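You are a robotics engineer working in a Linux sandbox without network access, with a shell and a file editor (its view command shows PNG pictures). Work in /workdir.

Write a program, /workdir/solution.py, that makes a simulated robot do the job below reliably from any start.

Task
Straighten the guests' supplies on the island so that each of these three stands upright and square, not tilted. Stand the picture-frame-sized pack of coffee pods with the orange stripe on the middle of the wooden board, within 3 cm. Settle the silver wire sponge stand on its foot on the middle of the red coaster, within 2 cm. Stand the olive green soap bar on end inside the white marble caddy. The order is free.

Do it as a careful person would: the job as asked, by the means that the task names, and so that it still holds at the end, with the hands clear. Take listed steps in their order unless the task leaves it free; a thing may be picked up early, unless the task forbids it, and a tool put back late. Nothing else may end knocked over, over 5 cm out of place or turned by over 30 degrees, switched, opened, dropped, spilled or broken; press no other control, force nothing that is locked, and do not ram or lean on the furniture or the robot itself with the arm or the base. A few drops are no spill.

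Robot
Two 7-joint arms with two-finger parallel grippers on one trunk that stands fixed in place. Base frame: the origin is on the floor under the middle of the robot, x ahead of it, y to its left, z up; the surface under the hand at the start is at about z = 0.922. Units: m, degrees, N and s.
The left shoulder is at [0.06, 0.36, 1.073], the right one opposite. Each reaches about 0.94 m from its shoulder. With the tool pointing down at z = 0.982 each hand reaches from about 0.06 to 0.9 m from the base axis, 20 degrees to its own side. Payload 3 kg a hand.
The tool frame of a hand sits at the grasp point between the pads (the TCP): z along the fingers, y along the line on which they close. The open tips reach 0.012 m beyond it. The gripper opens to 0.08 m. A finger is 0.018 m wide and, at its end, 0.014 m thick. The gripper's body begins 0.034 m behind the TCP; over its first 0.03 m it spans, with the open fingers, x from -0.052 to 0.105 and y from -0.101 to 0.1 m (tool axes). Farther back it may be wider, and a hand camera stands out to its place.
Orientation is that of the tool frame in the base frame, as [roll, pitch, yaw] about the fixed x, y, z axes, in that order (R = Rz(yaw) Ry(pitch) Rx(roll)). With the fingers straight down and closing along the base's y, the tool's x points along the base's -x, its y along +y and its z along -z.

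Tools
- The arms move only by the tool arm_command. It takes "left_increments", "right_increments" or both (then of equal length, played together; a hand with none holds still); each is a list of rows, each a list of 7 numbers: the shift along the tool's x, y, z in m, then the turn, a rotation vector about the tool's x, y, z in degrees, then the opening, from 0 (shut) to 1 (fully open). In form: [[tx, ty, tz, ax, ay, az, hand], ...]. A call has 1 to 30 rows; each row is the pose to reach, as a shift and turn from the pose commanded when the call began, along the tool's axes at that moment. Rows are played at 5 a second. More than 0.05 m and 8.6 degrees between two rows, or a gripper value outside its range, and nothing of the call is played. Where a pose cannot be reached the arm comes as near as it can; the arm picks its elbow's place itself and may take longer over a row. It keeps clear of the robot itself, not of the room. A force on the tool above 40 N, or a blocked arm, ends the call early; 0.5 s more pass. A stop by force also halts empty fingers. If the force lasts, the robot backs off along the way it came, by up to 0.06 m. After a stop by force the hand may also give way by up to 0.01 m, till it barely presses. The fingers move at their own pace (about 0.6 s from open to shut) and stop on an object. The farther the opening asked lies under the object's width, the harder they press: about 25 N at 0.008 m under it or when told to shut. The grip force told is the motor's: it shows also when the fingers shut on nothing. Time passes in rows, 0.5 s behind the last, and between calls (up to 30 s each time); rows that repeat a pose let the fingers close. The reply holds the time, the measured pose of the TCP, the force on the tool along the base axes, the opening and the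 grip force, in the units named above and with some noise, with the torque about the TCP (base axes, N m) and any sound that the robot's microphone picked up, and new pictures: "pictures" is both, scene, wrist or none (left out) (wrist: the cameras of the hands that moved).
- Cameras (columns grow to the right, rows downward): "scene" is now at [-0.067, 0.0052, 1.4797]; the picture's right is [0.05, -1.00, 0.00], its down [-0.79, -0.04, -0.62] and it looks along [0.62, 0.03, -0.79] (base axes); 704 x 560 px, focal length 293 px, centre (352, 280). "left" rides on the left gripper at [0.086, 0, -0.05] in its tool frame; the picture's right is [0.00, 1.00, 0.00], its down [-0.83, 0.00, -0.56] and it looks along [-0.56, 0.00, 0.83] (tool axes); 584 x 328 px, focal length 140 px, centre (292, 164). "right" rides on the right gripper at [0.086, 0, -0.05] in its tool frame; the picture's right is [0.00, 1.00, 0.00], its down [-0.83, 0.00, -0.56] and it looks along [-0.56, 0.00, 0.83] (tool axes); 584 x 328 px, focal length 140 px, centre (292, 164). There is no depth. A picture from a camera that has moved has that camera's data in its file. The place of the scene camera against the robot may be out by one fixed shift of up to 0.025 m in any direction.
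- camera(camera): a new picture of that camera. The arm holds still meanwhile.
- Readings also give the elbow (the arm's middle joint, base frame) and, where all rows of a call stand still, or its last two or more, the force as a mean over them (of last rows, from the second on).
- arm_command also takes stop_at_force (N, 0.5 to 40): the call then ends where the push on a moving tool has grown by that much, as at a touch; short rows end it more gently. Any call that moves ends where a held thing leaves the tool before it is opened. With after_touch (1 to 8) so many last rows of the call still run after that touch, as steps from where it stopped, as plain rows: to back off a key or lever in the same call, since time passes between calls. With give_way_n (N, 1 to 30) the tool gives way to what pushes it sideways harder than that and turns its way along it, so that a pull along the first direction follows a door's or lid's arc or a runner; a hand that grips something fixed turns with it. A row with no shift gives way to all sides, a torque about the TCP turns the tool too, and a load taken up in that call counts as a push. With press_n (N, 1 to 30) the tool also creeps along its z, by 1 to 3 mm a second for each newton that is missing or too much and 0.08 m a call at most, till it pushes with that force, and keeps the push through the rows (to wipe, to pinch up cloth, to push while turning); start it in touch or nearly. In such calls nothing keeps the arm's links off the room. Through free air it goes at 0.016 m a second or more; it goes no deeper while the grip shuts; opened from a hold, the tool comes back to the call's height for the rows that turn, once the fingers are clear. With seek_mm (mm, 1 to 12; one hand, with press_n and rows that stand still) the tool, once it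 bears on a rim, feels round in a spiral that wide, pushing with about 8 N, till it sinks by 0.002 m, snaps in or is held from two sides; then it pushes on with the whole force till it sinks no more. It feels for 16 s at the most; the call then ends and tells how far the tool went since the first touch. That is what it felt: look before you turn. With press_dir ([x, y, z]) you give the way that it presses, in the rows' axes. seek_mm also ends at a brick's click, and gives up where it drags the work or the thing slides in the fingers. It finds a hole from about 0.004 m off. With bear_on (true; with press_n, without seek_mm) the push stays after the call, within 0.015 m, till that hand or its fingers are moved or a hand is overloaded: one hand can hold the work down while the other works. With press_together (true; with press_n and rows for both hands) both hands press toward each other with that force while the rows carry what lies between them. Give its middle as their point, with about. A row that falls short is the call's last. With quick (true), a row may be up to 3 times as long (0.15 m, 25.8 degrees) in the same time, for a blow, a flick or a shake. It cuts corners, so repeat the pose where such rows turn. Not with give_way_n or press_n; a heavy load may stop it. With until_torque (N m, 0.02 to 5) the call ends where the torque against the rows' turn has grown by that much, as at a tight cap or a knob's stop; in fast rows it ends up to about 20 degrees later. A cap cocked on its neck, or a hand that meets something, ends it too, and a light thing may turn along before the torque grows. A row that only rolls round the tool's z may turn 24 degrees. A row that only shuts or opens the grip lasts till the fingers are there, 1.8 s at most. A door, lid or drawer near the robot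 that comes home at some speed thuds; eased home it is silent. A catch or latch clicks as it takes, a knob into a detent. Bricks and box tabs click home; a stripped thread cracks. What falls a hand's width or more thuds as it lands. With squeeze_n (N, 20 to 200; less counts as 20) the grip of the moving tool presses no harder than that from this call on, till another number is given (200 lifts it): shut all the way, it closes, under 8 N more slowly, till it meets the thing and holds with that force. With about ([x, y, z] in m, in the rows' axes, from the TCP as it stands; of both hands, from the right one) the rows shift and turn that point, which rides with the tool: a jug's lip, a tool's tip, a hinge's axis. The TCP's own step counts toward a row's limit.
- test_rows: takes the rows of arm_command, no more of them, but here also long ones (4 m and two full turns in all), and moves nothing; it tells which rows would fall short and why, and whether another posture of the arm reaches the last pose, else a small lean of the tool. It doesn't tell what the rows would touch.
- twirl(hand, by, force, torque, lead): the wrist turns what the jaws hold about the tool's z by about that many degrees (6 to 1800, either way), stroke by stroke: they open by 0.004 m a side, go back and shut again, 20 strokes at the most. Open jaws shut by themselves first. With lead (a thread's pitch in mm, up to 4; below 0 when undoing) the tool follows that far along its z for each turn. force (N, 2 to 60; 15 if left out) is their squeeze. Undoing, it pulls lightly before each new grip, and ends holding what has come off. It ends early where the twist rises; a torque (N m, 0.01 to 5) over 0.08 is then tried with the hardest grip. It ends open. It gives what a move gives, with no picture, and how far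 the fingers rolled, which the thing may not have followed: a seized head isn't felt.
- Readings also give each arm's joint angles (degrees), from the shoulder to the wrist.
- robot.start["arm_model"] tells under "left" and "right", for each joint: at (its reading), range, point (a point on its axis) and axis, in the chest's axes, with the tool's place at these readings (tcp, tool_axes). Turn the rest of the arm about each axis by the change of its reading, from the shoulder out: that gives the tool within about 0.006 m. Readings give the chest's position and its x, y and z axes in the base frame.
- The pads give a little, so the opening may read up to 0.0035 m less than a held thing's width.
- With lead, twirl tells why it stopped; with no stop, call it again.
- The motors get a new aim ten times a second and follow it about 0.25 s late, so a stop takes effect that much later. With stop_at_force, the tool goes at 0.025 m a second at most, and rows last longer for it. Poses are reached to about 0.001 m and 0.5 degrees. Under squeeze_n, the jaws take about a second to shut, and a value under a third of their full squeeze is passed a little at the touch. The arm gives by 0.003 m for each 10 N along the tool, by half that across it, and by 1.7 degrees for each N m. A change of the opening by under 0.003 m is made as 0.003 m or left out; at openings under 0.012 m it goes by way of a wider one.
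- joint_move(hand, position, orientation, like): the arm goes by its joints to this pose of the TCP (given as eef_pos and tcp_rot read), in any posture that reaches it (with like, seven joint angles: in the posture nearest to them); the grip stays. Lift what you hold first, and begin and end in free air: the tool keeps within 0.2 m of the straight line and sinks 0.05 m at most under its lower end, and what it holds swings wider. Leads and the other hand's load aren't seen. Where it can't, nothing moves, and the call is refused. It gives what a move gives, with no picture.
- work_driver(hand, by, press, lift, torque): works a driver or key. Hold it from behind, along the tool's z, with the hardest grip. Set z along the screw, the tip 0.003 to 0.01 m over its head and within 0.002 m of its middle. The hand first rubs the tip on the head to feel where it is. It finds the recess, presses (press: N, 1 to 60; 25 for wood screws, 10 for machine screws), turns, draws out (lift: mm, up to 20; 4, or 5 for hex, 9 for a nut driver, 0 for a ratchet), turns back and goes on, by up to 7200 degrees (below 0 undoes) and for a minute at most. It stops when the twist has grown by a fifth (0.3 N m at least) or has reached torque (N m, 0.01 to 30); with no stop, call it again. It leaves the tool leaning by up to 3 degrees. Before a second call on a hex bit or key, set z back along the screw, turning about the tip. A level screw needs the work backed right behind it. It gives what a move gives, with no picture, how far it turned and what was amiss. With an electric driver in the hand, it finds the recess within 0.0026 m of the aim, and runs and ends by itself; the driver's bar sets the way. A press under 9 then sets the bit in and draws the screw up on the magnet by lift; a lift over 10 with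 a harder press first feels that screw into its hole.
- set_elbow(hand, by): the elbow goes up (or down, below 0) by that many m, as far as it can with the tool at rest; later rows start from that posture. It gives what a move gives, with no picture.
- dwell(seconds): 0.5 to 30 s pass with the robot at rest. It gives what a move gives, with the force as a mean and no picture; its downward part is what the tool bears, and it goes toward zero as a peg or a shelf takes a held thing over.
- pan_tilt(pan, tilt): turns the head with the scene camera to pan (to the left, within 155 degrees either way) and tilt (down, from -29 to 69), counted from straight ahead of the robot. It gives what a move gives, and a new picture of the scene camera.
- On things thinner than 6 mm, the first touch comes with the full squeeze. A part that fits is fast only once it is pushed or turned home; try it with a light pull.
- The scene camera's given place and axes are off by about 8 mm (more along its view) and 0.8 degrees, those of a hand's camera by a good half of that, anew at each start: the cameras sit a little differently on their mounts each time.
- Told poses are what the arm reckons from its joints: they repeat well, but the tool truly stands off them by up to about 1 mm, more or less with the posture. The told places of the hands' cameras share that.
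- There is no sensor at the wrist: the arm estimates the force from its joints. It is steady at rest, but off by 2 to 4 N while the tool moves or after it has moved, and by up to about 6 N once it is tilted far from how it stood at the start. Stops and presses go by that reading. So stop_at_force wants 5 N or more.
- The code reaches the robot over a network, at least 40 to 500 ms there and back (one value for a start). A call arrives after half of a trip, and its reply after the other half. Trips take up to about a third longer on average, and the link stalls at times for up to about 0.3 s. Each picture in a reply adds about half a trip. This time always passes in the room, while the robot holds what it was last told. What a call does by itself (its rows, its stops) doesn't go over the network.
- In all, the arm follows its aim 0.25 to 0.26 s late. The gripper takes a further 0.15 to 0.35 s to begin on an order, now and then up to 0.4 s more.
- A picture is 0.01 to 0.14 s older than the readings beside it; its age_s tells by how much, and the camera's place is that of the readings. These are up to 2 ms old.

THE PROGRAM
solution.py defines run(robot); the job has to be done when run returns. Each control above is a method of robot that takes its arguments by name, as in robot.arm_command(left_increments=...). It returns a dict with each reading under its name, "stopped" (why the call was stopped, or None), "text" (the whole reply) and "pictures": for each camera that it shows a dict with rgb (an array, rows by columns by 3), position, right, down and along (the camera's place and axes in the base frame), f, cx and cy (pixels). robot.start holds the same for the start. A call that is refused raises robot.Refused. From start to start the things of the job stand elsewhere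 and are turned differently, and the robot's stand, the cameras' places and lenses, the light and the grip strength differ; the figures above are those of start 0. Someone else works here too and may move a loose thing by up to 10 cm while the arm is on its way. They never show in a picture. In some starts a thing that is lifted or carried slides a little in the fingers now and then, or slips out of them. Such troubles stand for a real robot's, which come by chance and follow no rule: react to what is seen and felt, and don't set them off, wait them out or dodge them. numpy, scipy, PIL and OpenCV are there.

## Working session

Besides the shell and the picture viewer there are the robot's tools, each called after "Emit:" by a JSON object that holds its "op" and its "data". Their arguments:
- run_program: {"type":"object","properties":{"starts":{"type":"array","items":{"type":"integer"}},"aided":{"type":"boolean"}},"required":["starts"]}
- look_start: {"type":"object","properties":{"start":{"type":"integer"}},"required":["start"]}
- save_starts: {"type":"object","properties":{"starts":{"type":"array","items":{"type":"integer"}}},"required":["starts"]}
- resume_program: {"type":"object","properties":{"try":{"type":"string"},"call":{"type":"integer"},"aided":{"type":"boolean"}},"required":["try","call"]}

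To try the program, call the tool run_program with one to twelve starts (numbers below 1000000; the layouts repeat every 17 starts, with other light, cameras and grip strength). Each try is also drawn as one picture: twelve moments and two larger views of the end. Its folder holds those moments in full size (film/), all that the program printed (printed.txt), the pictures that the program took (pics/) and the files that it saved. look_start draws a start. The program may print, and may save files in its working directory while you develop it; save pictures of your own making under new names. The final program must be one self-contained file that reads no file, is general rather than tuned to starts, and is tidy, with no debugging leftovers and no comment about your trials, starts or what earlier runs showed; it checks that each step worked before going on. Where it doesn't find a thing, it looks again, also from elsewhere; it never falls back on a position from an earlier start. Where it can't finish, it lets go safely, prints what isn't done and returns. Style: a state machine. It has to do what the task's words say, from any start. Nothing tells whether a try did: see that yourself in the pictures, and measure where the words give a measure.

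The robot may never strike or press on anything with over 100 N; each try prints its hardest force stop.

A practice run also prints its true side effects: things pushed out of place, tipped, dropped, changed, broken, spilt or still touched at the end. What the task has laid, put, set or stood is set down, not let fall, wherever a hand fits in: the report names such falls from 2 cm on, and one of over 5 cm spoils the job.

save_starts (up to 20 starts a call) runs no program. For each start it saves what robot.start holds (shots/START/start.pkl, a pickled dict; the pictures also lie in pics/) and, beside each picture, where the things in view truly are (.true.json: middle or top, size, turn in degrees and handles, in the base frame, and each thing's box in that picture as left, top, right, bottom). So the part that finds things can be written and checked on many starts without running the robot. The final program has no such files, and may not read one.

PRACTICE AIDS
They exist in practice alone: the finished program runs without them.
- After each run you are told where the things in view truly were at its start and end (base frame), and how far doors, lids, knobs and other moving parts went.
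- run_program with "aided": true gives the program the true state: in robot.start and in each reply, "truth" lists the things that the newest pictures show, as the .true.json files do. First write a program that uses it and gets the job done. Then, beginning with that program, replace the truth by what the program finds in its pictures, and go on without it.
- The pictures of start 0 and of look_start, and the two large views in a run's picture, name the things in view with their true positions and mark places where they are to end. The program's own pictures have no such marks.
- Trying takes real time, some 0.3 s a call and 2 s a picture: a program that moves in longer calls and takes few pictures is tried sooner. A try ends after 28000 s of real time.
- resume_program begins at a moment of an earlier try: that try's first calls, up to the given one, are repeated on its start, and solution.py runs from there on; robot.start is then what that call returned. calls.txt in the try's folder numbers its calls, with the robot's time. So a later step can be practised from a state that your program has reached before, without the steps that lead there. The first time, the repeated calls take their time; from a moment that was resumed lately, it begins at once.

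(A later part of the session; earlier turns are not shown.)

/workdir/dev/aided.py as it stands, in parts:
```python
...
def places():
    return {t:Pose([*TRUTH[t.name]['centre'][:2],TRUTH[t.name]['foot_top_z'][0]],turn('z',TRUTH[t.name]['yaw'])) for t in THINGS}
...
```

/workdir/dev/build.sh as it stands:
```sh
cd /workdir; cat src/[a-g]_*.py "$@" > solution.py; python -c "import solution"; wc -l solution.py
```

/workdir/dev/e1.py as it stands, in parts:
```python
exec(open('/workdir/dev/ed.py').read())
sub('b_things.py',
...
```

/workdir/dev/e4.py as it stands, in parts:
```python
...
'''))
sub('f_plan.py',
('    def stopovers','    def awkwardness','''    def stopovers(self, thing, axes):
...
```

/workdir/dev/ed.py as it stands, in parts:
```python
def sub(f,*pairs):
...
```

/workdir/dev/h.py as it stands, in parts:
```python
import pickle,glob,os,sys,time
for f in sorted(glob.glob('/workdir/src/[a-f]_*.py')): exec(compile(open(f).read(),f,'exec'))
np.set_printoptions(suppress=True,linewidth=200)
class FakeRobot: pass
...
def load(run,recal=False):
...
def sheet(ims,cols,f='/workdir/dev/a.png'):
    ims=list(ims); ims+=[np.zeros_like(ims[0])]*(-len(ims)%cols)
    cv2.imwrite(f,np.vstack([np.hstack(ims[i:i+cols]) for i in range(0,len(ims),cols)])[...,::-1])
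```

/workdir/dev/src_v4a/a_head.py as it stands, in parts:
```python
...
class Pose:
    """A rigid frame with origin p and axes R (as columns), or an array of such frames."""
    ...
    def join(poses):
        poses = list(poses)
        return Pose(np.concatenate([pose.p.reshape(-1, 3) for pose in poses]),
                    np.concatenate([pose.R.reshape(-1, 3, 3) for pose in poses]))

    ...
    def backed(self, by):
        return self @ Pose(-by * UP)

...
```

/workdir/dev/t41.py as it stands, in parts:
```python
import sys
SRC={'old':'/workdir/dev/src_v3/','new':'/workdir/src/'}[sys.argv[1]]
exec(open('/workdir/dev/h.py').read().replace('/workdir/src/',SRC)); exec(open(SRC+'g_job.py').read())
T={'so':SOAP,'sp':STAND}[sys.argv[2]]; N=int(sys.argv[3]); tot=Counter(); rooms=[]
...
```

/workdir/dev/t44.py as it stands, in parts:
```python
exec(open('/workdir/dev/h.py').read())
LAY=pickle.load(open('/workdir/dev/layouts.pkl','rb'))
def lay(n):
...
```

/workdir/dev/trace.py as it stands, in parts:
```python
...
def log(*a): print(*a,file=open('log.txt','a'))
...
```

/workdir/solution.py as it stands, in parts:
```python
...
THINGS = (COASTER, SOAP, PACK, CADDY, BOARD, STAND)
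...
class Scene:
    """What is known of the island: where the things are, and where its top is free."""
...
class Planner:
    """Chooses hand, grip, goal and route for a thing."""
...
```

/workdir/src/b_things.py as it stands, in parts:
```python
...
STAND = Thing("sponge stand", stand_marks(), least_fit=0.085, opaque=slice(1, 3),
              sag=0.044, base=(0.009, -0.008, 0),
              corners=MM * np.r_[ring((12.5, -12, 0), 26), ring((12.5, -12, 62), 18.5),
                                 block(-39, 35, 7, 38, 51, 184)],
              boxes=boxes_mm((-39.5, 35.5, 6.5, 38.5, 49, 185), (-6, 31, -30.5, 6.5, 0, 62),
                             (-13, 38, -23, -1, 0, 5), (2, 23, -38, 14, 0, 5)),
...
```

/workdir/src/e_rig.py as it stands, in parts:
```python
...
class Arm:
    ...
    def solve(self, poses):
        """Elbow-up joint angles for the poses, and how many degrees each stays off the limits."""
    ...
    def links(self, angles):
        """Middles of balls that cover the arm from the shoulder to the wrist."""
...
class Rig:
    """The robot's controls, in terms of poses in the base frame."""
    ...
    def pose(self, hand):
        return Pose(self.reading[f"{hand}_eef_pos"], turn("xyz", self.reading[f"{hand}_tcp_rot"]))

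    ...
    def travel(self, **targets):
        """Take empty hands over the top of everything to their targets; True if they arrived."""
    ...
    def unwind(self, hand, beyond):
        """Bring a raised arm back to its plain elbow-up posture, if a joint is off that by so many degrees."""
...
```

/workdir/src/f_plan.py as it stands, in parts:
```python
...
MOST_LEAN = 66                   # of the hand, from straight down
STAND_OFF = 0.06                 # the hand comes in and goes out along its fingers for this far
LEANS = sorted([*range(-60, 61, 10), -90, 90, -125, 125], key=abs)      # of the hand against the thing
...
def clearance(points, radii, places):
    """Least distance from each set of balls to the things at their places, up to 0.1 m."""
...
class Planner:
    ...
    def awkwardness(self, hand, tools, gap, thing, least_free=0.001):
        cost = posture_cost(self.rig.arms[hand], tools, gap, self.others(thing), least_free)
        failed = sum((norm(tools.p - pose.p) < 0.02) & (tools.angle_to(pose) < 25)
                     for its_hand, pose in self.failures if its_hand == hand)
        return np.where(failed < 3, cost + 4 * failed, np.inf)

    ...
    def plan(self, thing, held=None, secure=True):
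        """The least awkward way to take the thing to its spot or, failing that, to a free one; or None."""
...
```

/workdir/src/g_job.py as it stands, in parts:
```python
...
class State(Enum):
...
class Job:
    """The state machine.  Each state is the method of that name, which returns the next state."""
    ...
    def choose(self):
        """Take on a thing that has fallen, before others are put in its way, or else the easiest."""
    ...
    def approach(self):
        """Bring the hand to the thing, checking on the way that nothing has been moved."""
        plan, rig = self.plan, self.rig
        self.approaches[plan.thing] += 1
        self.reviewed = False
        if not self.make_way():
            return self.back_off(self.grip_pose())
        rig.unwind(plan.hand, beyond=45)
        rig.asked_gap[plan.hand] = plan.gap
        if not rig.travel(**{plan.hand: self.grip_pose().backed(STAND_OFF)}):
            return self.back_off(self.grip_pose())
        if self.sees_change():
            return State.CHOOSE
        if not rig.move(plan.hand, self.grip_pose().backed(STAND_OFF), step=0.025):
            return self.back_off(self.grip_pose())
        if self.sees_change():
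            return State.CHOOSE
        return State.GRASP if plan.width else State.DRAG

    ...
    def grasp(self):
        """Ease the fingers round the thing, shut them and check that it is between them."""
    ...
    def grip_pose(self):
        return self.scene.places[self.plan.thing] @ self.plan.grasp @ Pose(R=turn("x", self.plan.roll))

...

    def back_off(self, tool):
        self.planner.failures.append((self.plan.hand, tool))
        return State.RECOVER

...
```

Emit:
{"op": "run_program", "data": {"starts": [126,132,134], "aided": true}}

```text
start 126: the program ran to its end; ended at 637 s after 375 calls; force stops 1, the hardest at 40 N; side effects: none; picture: runs/036_start126/film.png
truly, at the start (base frame, m): pack of refillable pods middle [0.357, 0.13, 1.004], turned -90.0 degrees; serving board top [0.437, -0.201, 0.944], turned 93.0 degrees; wire sponge stand middle [0.215, 0.072, 1.014], turned 51.0 degrees; silicone coaster middle [0.271, 0.191, 0.924], turned 157.0 degrees; olive soap bar middle [0.549, 0.378, 0.968], turned 142.0 degrees; marble caddy well top [0.596, 0.091, 0.929], turned -90.0 degrees; sprung end of the grey-tipped tension rod middle [0.3, 0.467, 0.93], slid to -0.0 (shut 0.0, open 0.05); marble caddy middle [0.596, 0.091, 0.985], turned -90.0 degrees; bottle stopper middle [0.579, 0.112, 0.975], turned -96.0 degrees; hand towel middle [0.525, 0.599, 0.933], its own corners [[0.436, 0.46, 0.925], [0.444, 0.457, 0.93], [0.451, 0.459, 0.936], [0.438, 0.475, 0.941]], 26% lying open; bottle stopper middle [0.61, 0.143, 0.983], turned -96.0 degrees; wooden board middle [0.437, -0.201, 0.933], turned 93.0 degrees; hand towel middle [0.739, 0.399, 0.928], its own corners [[0.651, 0.117, 0.925], [0.654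, 0.117, 0.931], [0.657, 0.674, 0.931], [0.654, 0.677, 0.925]], 53% lying open; grey-tipped tension rod middle [0.3, 0.655, 0.93], turned -90.0 degrees; left island drawer middle [0.331, 0.538, 0.784], slid to 0.0 (shut 0.0, open 0.3)
truly, at the end (base frame, m): pack of refillable pods middle [0.439, -0.203, 1.026], turned -87.0 degrees; serving board top [0.437, -0.201, 0.944], turned 93.0 degrees; wire sponge stand middle [0.215, 0.072, 1.014], turned 51.0 degrees; silicone coaster middle [0.271, 0.191, 0.924], turned 157.0 degrees; olive soap bar middle [0.593, 0.064, 0.975], turned 0.0 degrees; marble caddy well top [0.597, 0.091, 0.929], turned -90.0 degrees; marble caddy middle [0.597, 0.091, 0.985], turned -90.0 degrees; bottle stopper middle [0.58, 0.112, 0.975], turned -96.0 degrees; bottle stopper middle [0.611, 0.143, 0.983], turned -96.0 degrees; wooden board middle [0.437, -0.201, 0.933], turned 93.0 degrees; sprung end of the white-tipped tension rod middle [0.542, -0.419, 0.885], slid to -0.0 (shut 0.0, open 0.05); white-tipped tension rod middle [0.353, -0.419, 0.885], turned 0.0 degrees; hand towel middle [0.739, 0.399, 0.928], its own corners [[0.651, 0.117, 0.925], [0.654, 0.117, 0.931], [0.657, 0.674, 0.931], [0.654, 0.677, 0.925]], 53% lying open; right island drawer middle [0.331, -0.021, 0.784], slid to 0.0 (shut 0.0, open 0.3)
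truly, parts that move: sprung end of the grey-tipped tension rod slides from 0 (shut) to 50 (open) mm: -0 at the start, -0 to -0 on the way, -0 at the end; left island drawer slides from 0 (shut) to 300 (open) mm: 0 at the start, 0 to 0 on the way, 0 at the end; sprung end of the white-tipped tension rod slides from 0 (shut) to 50 (open) mm: -0 at the start, -0 to -0 on the way, -0 at the end; right island drawer slides from 0 (shut) to 300 (open) mm: 0 at the start, 0 to 0 on the way, 0 at the end
 so!car?so90 so~!DROP!car?so90 pa!car?pa0 so~!dra?so90 so~- so~- so~!app?so90 so~!app?so90 so~!app?so90 so~- so~- pa so

start 132: the program ran to its end; ended at 187 s after 106 calls; force stops 0; side effects: soap bar tipped; picture: runs/036_start132/film.png
truly, at the start (base frame, m): pack of refillable pods middle [0.537, 0.114, 1.004], turned -90.0 degrees; serving board top [0.634, -0.181, 0.944], turned 157.0 degrees; wire sponge stand middle [0.265, -0.252, 1.014], turned -11.0 degrees; silicone coaster middle [0.265, 0.09, 0.924], turned -86.0 degrees; olive soap bar middle [0.311, 0.305, 0.968], turned 150.0 degrees; marble caddy well top [0.647, 0.091, 0.929], turned -90.0 degrees; bottle stopper middle [0.661, 0.143, 0.983], turned -96.0 degrees; bottle stopper middle [0.63, 0.112, 0.975], turned -96.0 degrees; marble caddy middle [0.647, 0.091, 0.985], turned -90.0 degrees; wooden board middle [0.634, -0.181, 0.933], turned 157.0 degrees; sprung end of the white-tipped tension rod middle [0.592, -0.419, 0.885], slid to -0.0 (shut 0.0, open 0.05); hand towel middle [0.789, 0.399, 0.928], its own corners [[0.701, 0.117, 0.925], [0.704, 0.117, 0.931], [0.707, 0.674, 0.931], [0.705, 0.676, 0.925]], 53% lying open
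truly, at the end (base frame, m): pack of refillable pods middle [0.633, -0.181, 1.026], turned -113.0 degrees; serving board top [0.634, -0.181, 0.944], turned 157.0 degrees; wire sponge stand middle [0.255, 0.097, 1.019], turned 4.0 degrees; silicone coaster middle [0.265, 0.09, 0.924], turned -86.0 degrees; olive soap bar middle [0.635, -0.023, 0.948], turned -89.0 degrees; sprung end of the grey-tipped tension rod middle [0.35, 0.467, 0.93], slid to -0.0 (shut 0.0, open 0.05); hand towel middle [0.575, 0.598, 0.933], its own corners [[0.487, 0.46, 0.925], [0.494, 0.457, 0.93], [0.501, 0.459, 0.936], [0.488, 0.475, 0.941]], 26% lying open; grey-tipped tension rod middle [0.35, 0.655, 0.93], turned -90.0 degrees; right island drawer middle [0.381, -0.021, 0.784], slid to 0.0 (shut 0.0, open 0.3); bottle stopper middle [0.629, 0.112, 0.975], turned -96.0 degrees; marble caddy middle [0.646, 0.091, 0.985], turned -90.0 degrees; bottle stopper middle [0.661, 0.143, 0.983], turned -96.0 degrees; left island drawer middle [0.381, 0.538, 0.784], slid to 0.0 (shut 0.0, open 0.3); hand towel middle [0.789, 0.399, 0.928], its own corners [[0.701, 0.117, 0.925], [0.704, 0.117, 0.931], [0.707, 0.674, 0.931], [0.705, 0.676, 0.925]], 53% lying open
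truly, parts that move: sprung end of the white-tipped tension rod slides from 0 (shut) to 50 (open) mm: -0 at the start, -0 to -0 on the way, -0 at the end; sprung end of the grey-tipped tension rod slides from 0 (shut) to 50 (open) mm: -0 at the start, -0 to -0 on the way, -0 at the end; left island drawer slides from 0 (shut) to 300 (open) mm: 0 at the start, 0 to 0 on the way, 0 at the end; right island drawer slides from 0 (shut) to 300 (open) mm: 0 at the start, 0 to 0 on the way, 0 at the end
 so!DROP!car?so82 pa sp

start 134: the program ran to its end; ended at 441 s after 254 calls; force stops 0; side effects: soap bar tipped; picture: runs/036_start134/film.png
truly, at the start (base frame, m): pack of refillable pods middle [0.321, 0.294, 1.004], turned -90.0 degrees; serving board top [0.426, -0.109, 0.944], turned -90.0 degrees; wire sponge stand middle [0.236, -0.062, 1.014], turned -123.0 degrees; silicone coaster middle [0.385, 0.148, 0.924], turned -31.0 degrees; olive soap bar middle [0.582, 0.301, 0.968], turned 101.0 degrees; marble caddy well top [0.597, 0.141, 0.929], turned -90.0 degrees; bottle stopper middle [0.611, 0.193, 0.983], turned -96.0 degrees; bottle stopper middle [0.58, 0.162, 0.975], turned -96.0 degrees; wooden board middle [0.426, -0.109, 0.933], turned -90.0 degrees; marble caddy middle [0.597, 0.141, 0.985], turned -90.0 degrees; sprung end of the grey-tipped tension rod middle [0.3, 0.517, 0.93], slid to -0.0 (shut 0.0, open 0.05); hand towel middle [0.739, 0.449, 0.928], its own corners [[0.651, 0.167, 0.925], [0.654, 0.167, 0.931], [0.657, 0.724, 0.931], [0.655, 0.726, 0.925]], 53% lying open; hand towel middle [0.525, 0.648, 0.933], its own corners [[0.437, 0.51, 0.925], [0.444, 0.507, 0.93], [0.451, 0.509, 0.936], [0.438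, 0.525, 0.941]], 26% lying open
truly, at the end (base frame, m): pack of refillable pods middle [0.426, -0.11, 1.026], turned -90.0 degrees; serving board top [0.426, -0.109, 0.944], turned -90.0 degrees; wire sponge stand middle [0.236, -0.062, 1.014], turned -123.0 degrees; silicone coaster middle [0.385, 0.148, 0.924], turned -31.0 degrees; olive soap bar middle [0.596, 0.114, 0.975], turned -180.0 degrees; marble caddy middle [0.597, 0.141, 0.985], turned -90.0 degrees; bottle stopper middle [0.58, 0.162, 0.975], turned -96.0 degrees; bottle stopper middle [0.611, 0.193, 0.983], turned -96.0 degrees; wooden board middle [0.426, -0.109, 0.933], turned -90.0 degrees; sprung end of the white-tipped tension rod middle [0.542, -0.369, 0.885], slid to -0.0 (shut 0.0, open 0.05); white-tipped tension rod middle [0.353, -0.369, 0.885], turned 0.0 degrees; hand towel middle [0.739, 0.449, 0.928], its own corners [[0.651, 0.167, 0.925], [0.654, 0.167, 0.931], [0.657, 0.724, 0.931], [0.655, 0.726, 0.925]], 53% lying open; right island drawer middle [0.331, 0.029, 0.784], slid to 0.0 (shut 0.0, open 0.3)
truly, parts that move: sprung end of the grey-tipped tension rod slides from 0 (shut) to 50 (open) mm: -0 at the start, -0 to -0 on the way, -0 at the end; sprung end of the white-tipped tension rod slides from 0 (shut) to 50 (open) mm: -0 at the start, -0 to -0 on the way, -0 at the end; right island drawer slides from 0 (shut) to 300 (open) mm: 0 at the start, 0 to 0 on the way, 0 at the end; left island drawer slides from 0 (shut) to 300 (open) mm: 0 at the start, 0 to 0 on the way, 0 at the end
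 so!car?so107 so~nodrop- so~!car?so90 so~- so~!car?so90 so~- pa so
```

```bash
cd /workdir && cp dev/final_v3.py solution.py; f(){ grep -v "choose>SEEK\|recover>\|approach>GRASP\|set_down>REL\|grasp>\|carry>AIM\|aim>SET\|force on the tool changed" | sed 's/ v[0-9]* cpu[0-9.]*//; s/approached as far as the arm can//; s/soap bar //' | cut -c1-190; }; sed -n '/drag>/,$p' runs/036_start126/log.txt | f | head -24; echo; grep "carry>REC\|seek>" runs/036_start134/log.txt | f
```

```text
  222 drag>RECOVER soap(435 85 936 y-171 t90) true[0.495, 0.083, 0.936] y11.0 t90  
  240 seek>CHOOSE soap(437 85 936 y-170 t90) true[0.436, 0.083, 0.936] y11.0 t90  
  240 choose>APPROACH left w62 lean90 cost47.4 final0 soap(437 85 936 y150 t90) 
  283 release>CHOOSE soap(436 83 936 y150 t90) true[0.436, 0.084, 0.936] y-29.0 t90  
  283 choose>APPROACH left w62 lean90 cost45.2 final0 soap(436 183 936 y120 t90) 
  324 release>CHOOSE soap(436 183 936 y120 t90) true[0.437, 0.183, 0.936] y-60.0 t90  
  324 choose>APPROACH left w62 lean60 cost41.4 final0 soap(436 183 968 y180 t0) 
   play: stopped in row 10 (left hand): the arm was blocked (forearm on something outside); the com []
  343 approach>RECOVER  
  362 seek>CHOOSE soap(438 183 936 y121 t90) true[0.437, 0.183, 0.936] y-60.0 t90  
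  362 choose>APPROACH left w62 lean60 cost45.4 final0 soap(438 183 968 y-179 t0) 
   play: stopped in row 10 (left hand): the force on the tool passed its limit at 40 N (the reading []
  379 approach>RECOVER  
  398 seek>CHOOSE soap(438 183 936 y121 t90) true[0.437, 0.183, 0.936] y-60.0 t90  
  398 choose>APPROACH left w62 lean60 cost49.6 final0 soap(438 183 968 y-179 t0) 
   play: stopped in row 10 (left hand): the arm was blocked (forearm on something outside); the com []
  416 approach>RECOVER  
  436 seek>CHOOSE soap(438 183 936 y121 t90) true[0.437, 0.183, 0.936] y-60.0 t90  
  436 choose>APPROACH left w62 lean90 cost45.0 final0 soap(438 233 936 y120 t90) 
  484 release>CHOOSE soap(438 234 936 y120 t90) true[0.437, 0.234, 0.936] y-61.0 t90  
  484 choose>APPROACH left w62 lean60 cost40.4 final0 soap(438 234 968 y150 t0) 
  530 release>CHOOSE soap(438 234 968 y150 t0) true[0.438, 0.233, 0.968] y-30.0 t0  
  530 choose>APPROACH pack of pods right w2 lean0 cost2.5 final1 pack(438 -201 1026 y-87 t0) 
  578 release>CHOOSE pack(438 -201 1026 y-87 t0) true[0.439, -0.203, 1.026] y-87.0 t0  

   56 carry>RECOVER soap(506 141 997 y180 t32) true[0.582, 0.301, 0.968] y101.0 t0  gap0.0 d0
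   74 seek>CHOOSE soap(450 96 949 y-2 t107) true[0.45, 0.096, 0.948] y179.0 t74  
  157 carry>RECOVER soap(651 -103 1005 y-59 t55) true[0.652, -0.104, 0.936] y-150.0 t90  gap0.0 d0
  173 seek>CHOOSE soap(712 -114 936 y138 t90) true[0.712, -0.114, 0.936] y137.0 t90  
  258 carry>RECOVER soap(662 -70 998 y120 t0) true[0.663, -0.114, 0.936] y-180.0 t90  gap0.0 d0
  276 seek>CHOOSE soap(662 -86 936 y113 t90) true[0.662, -0.086, 0.936] y113.0 t90  
```

```bash
cd /workdir && grep -A1 "forearm\|40 N" runs/036_start126/log.txt | cut -c1-400 | head -3; python - <<'EOF'
exec(open('/workdir/dev/h.py').read())
D=pickle.load(open('/workdir/runs/036_start126/log.pkl','rb')); r=FakeRobot(); r.start=D['start']; rig=Rig(r); ims=[]
for i,l in enumerate(D['log']):
    if l['camera']=='scene' and l['tag'] in('approach','grasp') and (325<l['reading']['time_s']<380 or 484<l['reading']['time_s']<530):
        rig.reading=l['reading']; a=np.array(l['reading']['left_joint angles']); P=rig.pose('left'); arm=rig.arms['left']
        q,room=arm.solve(Pose.join([P,Pose((*P.p[:2],.99),P.R)]))
        print(l['reading']['time_s'],a.round(),P.p.round(2),P.R[:,2].round(2),'\n   plan',q.round().tolist(),room.round())
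        ims.append(l['pic']['rgb'][20:460,60:500])
        if len(ims)==1: print(arm.links(q[1])[7:].round(2).tolist(), 'stand clr',clearance(arm.links(q[1]),.062,{STAND:Pose(*l['places'][STAND.name])}))
sheet([ims[0],ims[2],ims[-1]],3)
EOF
```

```text
   play: stopped in row 10 (left hand): the arm was blocked (forearm on something outside); the com []
  343 approach>RECOVER v104 cpu1.0  
--
339.3 [-35. -75.  51. 140.  37.  74.  26.] [0.4  0.16 1.19] [ 0.43  0.25 -0.87] 
   plan [[43.0, -37.0, 0.0, 141.0, -31.0, 70.0, 82.0], [38.0, -24.0, 0.0, 159.0, -44.0, 41.0, 102.0]] [32. 12.]
[[0.08, 0.34, 1.43], [0.12, 0.31, 1.38], [0.15, 0.28, 1.32], [0.16, 0.24, 1.25], [0.18, 0.2, 1.19], [0.22, 0.17, 1.14], [0.28, 0.19, 1.18], [0.32, 0.11, 1.15], [0.29, 0.1, 1.2]] stand clr -0.0007392207865835818
375.2 [-43. -83.  52. 138.  44.  80.  20.] [0.4  0.16 1.19] [ 0.42  0.26 -0.87] 
   plan [[43.0, -37.0, 0.0, 140.0, -30.0, 70.0, 82.0], [37.0, -23.0, 0.0, 159.0, -44.0, 42.0, 102.0]] [32. 12.]
497.1 [ 17. -46.  14. 147. -17.  63.  64.] [0.4  0.21 1.19] [ 0.43  0.25 -0.87] 
   plan [[36.0, -44.0, 0.0, 146.0, -29.0, 68.0, 75.0], [30.0, -30.0, 0.0, 165.0, -45.0, 37.0, 95.0]] [39. 17.]
501.5 [  9. -33.  23. 167. -26.  32.  82.] [0.4  0.21 0.99] [ 0.43  0.25 -0.87] 
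   plan [[30.0, -30.0, 0.0, 165.0, -44.0, 38.0, 94.0], [30.0, -30.0, 0.0, 165.0, -45.0, 38.0, 95.0]] [18. 17.]
507.4 [ -6. -22.  31. 166. -41.  20.  92.] [0.42 0.23 0.94] [ 0.43  0.25 -0.87] 
   plan [[22.0, -18.0, 1.0, 163.0, -58.0, 27.0, 103.0], [24.0, -27.0, 0.0, 163.0, -46.0, 34.0, 92.0]] [11. 22.]
```

View /workdir/dev/a.png

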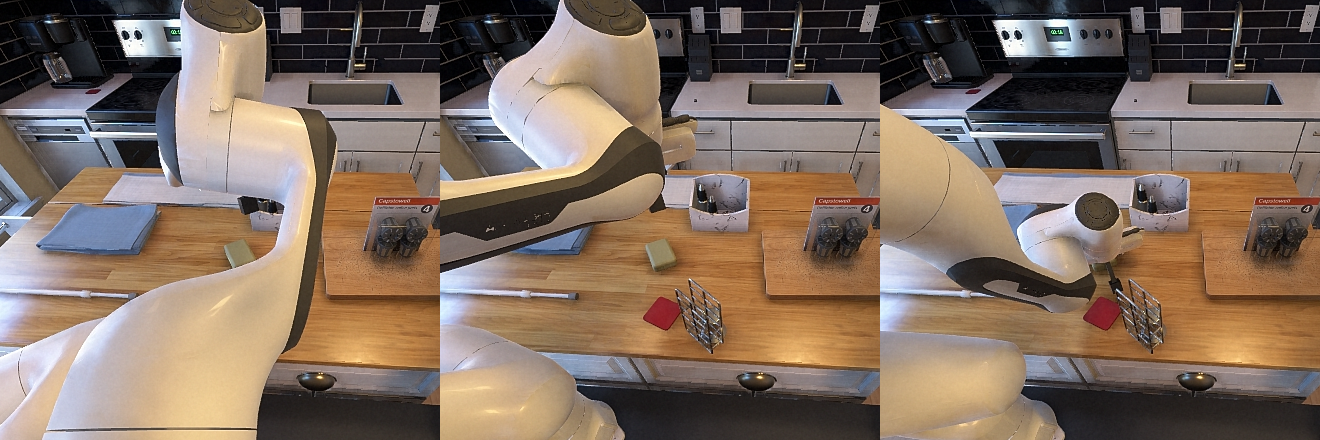

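```bash
cd /workdir && python - <<'EOF'
exec(open('/workdir/dev/ed.py').read())
sub('g_job.py',
("""        rig.unwind(plan.hand, beyond=45)
        rig.asked_gap[plan.hand] = plan.gap
        if not rig.travel(**{plan.hand: self.grip_pose().backed(STAND_OFF)}):
            return self.back_off(self.grip_pose())
""","""        rig.asked_gap[plan.hand] = plan.gap
        for beyond in (45, 30):                      # the elbow drifts on the way, and must come down as planned
            rig.unwind(plan.hand, beyond)
            if not rig.travel(**{plan.hand: self.grip_pose().backed(STAND_OFF)}):
                return self.back_off(self.grip_pose())
"""),
("""step=0.025):
            return self.back_off(self.grip_pose())
""","""step=0.025):
            return self.back_off(self.grip_pose(), for_good=bool(rig.reading["stopped"]))
"""),
("""    def back_off(self, tool):
        self.planner.failures.append((self.plan.hand, tool))
""","""    def back_off(self, tool, for_good=False):
        self.planner.failures += [(self.plan.hand, tool)] * (MOST_FAILURES if for_good else 1)
"""))
sub('f_plan.py',
("STAND_OFF = 0.06 ","MOST_FAILURES = 3                # at any one tool pose\nSTAND_OFF = 0.06 "),
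("failed < 3,","failed < MOST_FAILURES,"))
EOF
sh dev/build.sh dev/wall.py dev/trace.py; awk 'length>115' src/*.py; rm -rf dev/src_v4a; cp -r src dev/src_v4a
```

```text
1690 solution.py
```

Emit:
{"op": "run_program", "data": {"starts": [143,137], "aided": true}}

```text
start 143: the program ran to its end; ended at 345 s after 171 calls; force stops 0; side effects: none; picture: runs/037_start143/film.png
truly, at the start (base frame, m): pack of refillable pods middle [0.357, 0.13, 1.004], turned -90.0 degrees; serving board top [0.437, -0.201, 0.944], turned 93.0 degrees; wire sponge stand middle [0.215, 0.072, 1.014], turned 51.0 degrees; silicone coaster middle [0.271, 0.191, 0.924], turned 157.0 degrees; olive soap bar middle [0.549, 0.378, 0.968], turned 142.0 degrees; marble caddy well top [0.597, 0.091, 0.929], turned -90.0 degrees; sprung end of the grey-tipped tension rod middle [0.3, 0.467, 0.93], slid to -0.0 (shut 0.0, open 0.05); bottle stopper middle [0.611, 0.143, 0.983], turned -96.0 degrees; bottle stopper middle [0.58, 0.112, 0.975], turned -96.0 degrees; marble caddy middle [0.597, 0.091, 0.985], turned -90.0 degrees; hand towel middle [0.525, 0.598, 0.933], its own corners [[0.437, 0.46, 0.925], [0.444, 0.457, 0.93], [0.451, 0.459, 0.936], [0.438, 0.475, 0.941]], 26% lying open; wooden board middle [0.437, -0.201, 0.933], turned 93.0 degrees; hand towel middle [0.739, 0.399, 0.928], its own corners [[0.651, 0.117, 0.925], [0.654, 0.117, 0.931], [0.657, 0.674, 0.931], [0.655, 0.676, 0.925]], 53% lying open; grey-tipped tension rod middle [0.3, 0.655, 0.93], turned -90.0 degrees; left island drawer middle [0.331, 0.538, 0.784], slid to 0.0 (shut 0.0, open 0.3)
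truly, at the end (base frame, m): pack of refillable pods middle [0.438, -0.201, 1.026], turned -87.0 degrees; serving board top [0.437, -0.201, 0.944], turned 93.0 degrees; wire sponge stand middle [0.215, 0.072, 1.014], turned 51.0 degrees; silicone coaster middle [0.271, 0.191, 0.924], turned 157.0 degrees; olive soap bar middle [0.594, 0.064, 0.975], turned 0.0 degrees; marble caddy middle [0.597, 0.091, 0.985], turned -90.0 degrees; bottle stopper middle [0.58, 0.112, 0.975], turned -96.0 degrees; bottle stopper middle [0.611, 0.143, 0.983], turned -96.0 degrees; wooden board middle [0.437, -0.201, 0.933], turned 93.0 degrees; sprung end of the white-tipped tension rod middle [0.542, -0.419, 0.885], slid to -0.0 (shut 0.0, open 0.05); white-tipped tension rod middle [0.353, -0.419, 0.885], turned 0.0 degrees; hand towel middle [0.739, 0.399, 0.928], its own corners [[0.651, 0.117, 0.925], [0.654, 0.117, 0.931], [0.657, 0.674, 0.931], [0.655, 0.676, 0.925]], 53% lying open; right island drawer middle [0.331, -0.021, 0.784], slid to 0.0 (shut 0.0, open 0.3)
truly, parts that move: sprung end of the grey-tipped tension rod slides from 0 (shut) to 50 (open) mm: -0 at the start, -0 to -0 on the way, -0 at the end; left island drawer slides from 0 (shut) to 300 (open) mm: 0 at the start, 0 to 0 on the way, 0 at the end; sprung end of the white-tipped tension rod slides from 0 (shut) to 50 (open) mm: -0 at the start, -0 to -0 on the way, -0 at the end; right island drawer slides from 0 (shut) to 300 (open) mm: 0 at the start, 0 to 0 on the way, 0 at the end
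 so!DROP!car?so90 pa so~!dra?so90 so~- so

start 137: the program ran to its end; ended at 436 s after 202 calls; force stops 0; side effects: none; picture: runs/037_start137/film.png
truly, at the start (base frame, m): pack of refillable pods middle [0.391, 0.196, 1.004], turned -90.0 degrees; serving board top [0.556, -0.135, 0.944], turned -174.0 degrees; wire sponge stand middle [0.306, 0.118, 1.014], turned 6.0 degrees; silicone coaster middle [0.301, 0.35, 0.924], turned -142.0 degrees; olive soap bar middle [0.441, 0.299, 0.968], turned -166.0 degrees; marble caddy well top [0.646, 0.141, 0.929], turned -90.0 degrees; sprung end of the grey-tipped tension rod middle [0.35, 0.517, 0.93], slid to -0.0 (shut 0.0, open 0.05); hand towel middle [0.575, 0.649, 0.933], its own corners [[0.486, 0.51, 0.925], [0.494, 0.507, 0.93], [0.501, 0.509, 0.936], [0.488, 0.525, 0.941]], 26% lying open; marble caddy middle [0.646, 0.141, 0.985], turned -90.0 degrees; bottle stopper middle [0.629, 0.162, 0.975], turned -96.0 degrees; grey-tipped tension rod middle [0.35, 0.705, 0.93], turned -90.0 degrees; wooden board middle [0.556, -0.135, 0.933], turned -174.0 degrees; bottle stopper middle [0.66, 0.193, 0.983], turned -96.0 degrees; hand towel middle [0.789, 0.449, 0.928], its own corners [[0.701, 0.167, 0.925], [0.704, 0.167, 0.931], [0.707, 0.724, 0.931], [0.704, 0.727, 0.925]], 53% lying open; left island drawer middle [0.381, 0.588, 0.784], slid to 0.0 (shut 0.0, open 0.3)
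truly, at the end (base frame, m): pack of refillable pods middle [0.557, -0.136, 1.026], turned -84.0 degrees; serving board top [0.556, -0.135, 0.944], turned -174.0 degrees; wire sponge stand middle [0.306, 0.118, 1.014], turned 6.0 degrees; silicone coaster middle [0.301, 0.35, 0.924], turned -142.0 degrees; olive soap bar middle [0.646, 0.116, 0.975], turned 0.0 degrees; marble caddy middle [0.646, 0.141, 0.985], turned -90.0 degrees; bottle stopper middle [0.629, 0.162, 0.975], turned -96.0 degrees; bottle stopper middle [0.66, 0.193, 0.983], turned -96.0 degrees; wooden board middle [0.556, -0.135, 0.933], turned -174.0 degrees; white-tipped tension rod middle [0.403, -0.369, 0.885], turned 0.0 degrees; sprung end of the white-tipped tension rod middle [0.592, -0.369, 0.885], slid to -0.0 (shut 0.0, open 0.05); hand towel middle [0.789, 0.449, 0.928], its own corners [[0.701, 0.167, 0.925], [0.704, 0.167, 0.931], [0.707, 0.724, 0.931], [0.704, 0.727, 0.925]], 53% lying open; right island drawer middle [0.381, 0.029, 0.784], slid to 0.0 (shut 0.0, open 0.3)
truly, parts that move: sprung end of the grey-tipped tension rod slides from 0 (shut) to 50 (open) mm: -0 at the start, -0 to -0 on the way, -0 at the end; left island drawer slides from 0 (shut) to 300 (open) mm: 0 at the start, 0 to 0 on the way, 0 at the end; sprung end of the white-tipped tension rod slides from 0 (shut) to 50 (open) mm: -0 at the start, -0 to -0 on the way, -0 at the end; right island drawer slides from 0 (shut) to 300 (open) mm: 0 at the start, 0 to 0 on the way, 0 at the end
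 so!DROP!car?so90 pa so~!dra?so90 so~- so~- so
```

```bash
cd /workdir && sh dev/build.sh && cp solution.py dev/final_v4.py && rm -rf dev/src_v4 && cp -r src dev/src_v4 && cat > dev/t47.py <<'EOF'
import sys
SRC={'old':'/workdir/dev/src_v3/','new':'/workdir/src/'}[sys.argv[1]]
exec(open('/workdir/dev/h.py').read().replace('/workdir/src/',SRC)); exec(open(SRC+'g_job.py').read())
for lay,c in sorted(pickle.load(open('/workdir/dev/layouts.pkl','rb')).items()):
    r=FakeRobot(); r.start=c['start']; rig=Rig(r); sc=Scene(); sc.room_map=c['room']; sc.lost={}; sc.places={t:Pose(*c['places'][t.name]) for t in THINGS}
    j=Job.__new__(Job); j.rig,j.scene=rig,sc; j.planner=Planner(rig,sc); j.placed=set(); j.approaches,j.searches=Counter(),Counter(); j.reviewed=True; out=[]
    while j.choose() is State.APPROACH:
        p=j.plan; sc.places[p.thing]=p.goal; j.approaches[p.thing]+=1; out.append('%s %s f%d l%.0f y%.0f'%(p.thing.name[:2],p.hand[0],p.final,180-p.grasp.tilt,p.goal.yaw))
        if p.final: j.placed.add(p.thing)
    print(lay,out)
EOF
export OMP_NUM_THREADS=1; python dev/t47.py old > dev/o0.txt 2>&1 & python dev/t47.py new > dev/o1.txt 2>&1; wait; wc -l dev/o0.txt dev/o1.txt; diff dev/o0.txt dev/o1.txt && echo same plans; grep -c f0 dev/o1.txt; python -m pyflakes solution.py 2>&1 | head -3; grep -n -i -E "start [0-9]|trial|debug|truth|open\(" solution.py
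```

```text
1608 solution.py
  17 dev/o0.txt
  17 dev/o1.txt
  34 total
same plans
0
python3.13: No module named pyflakes
```

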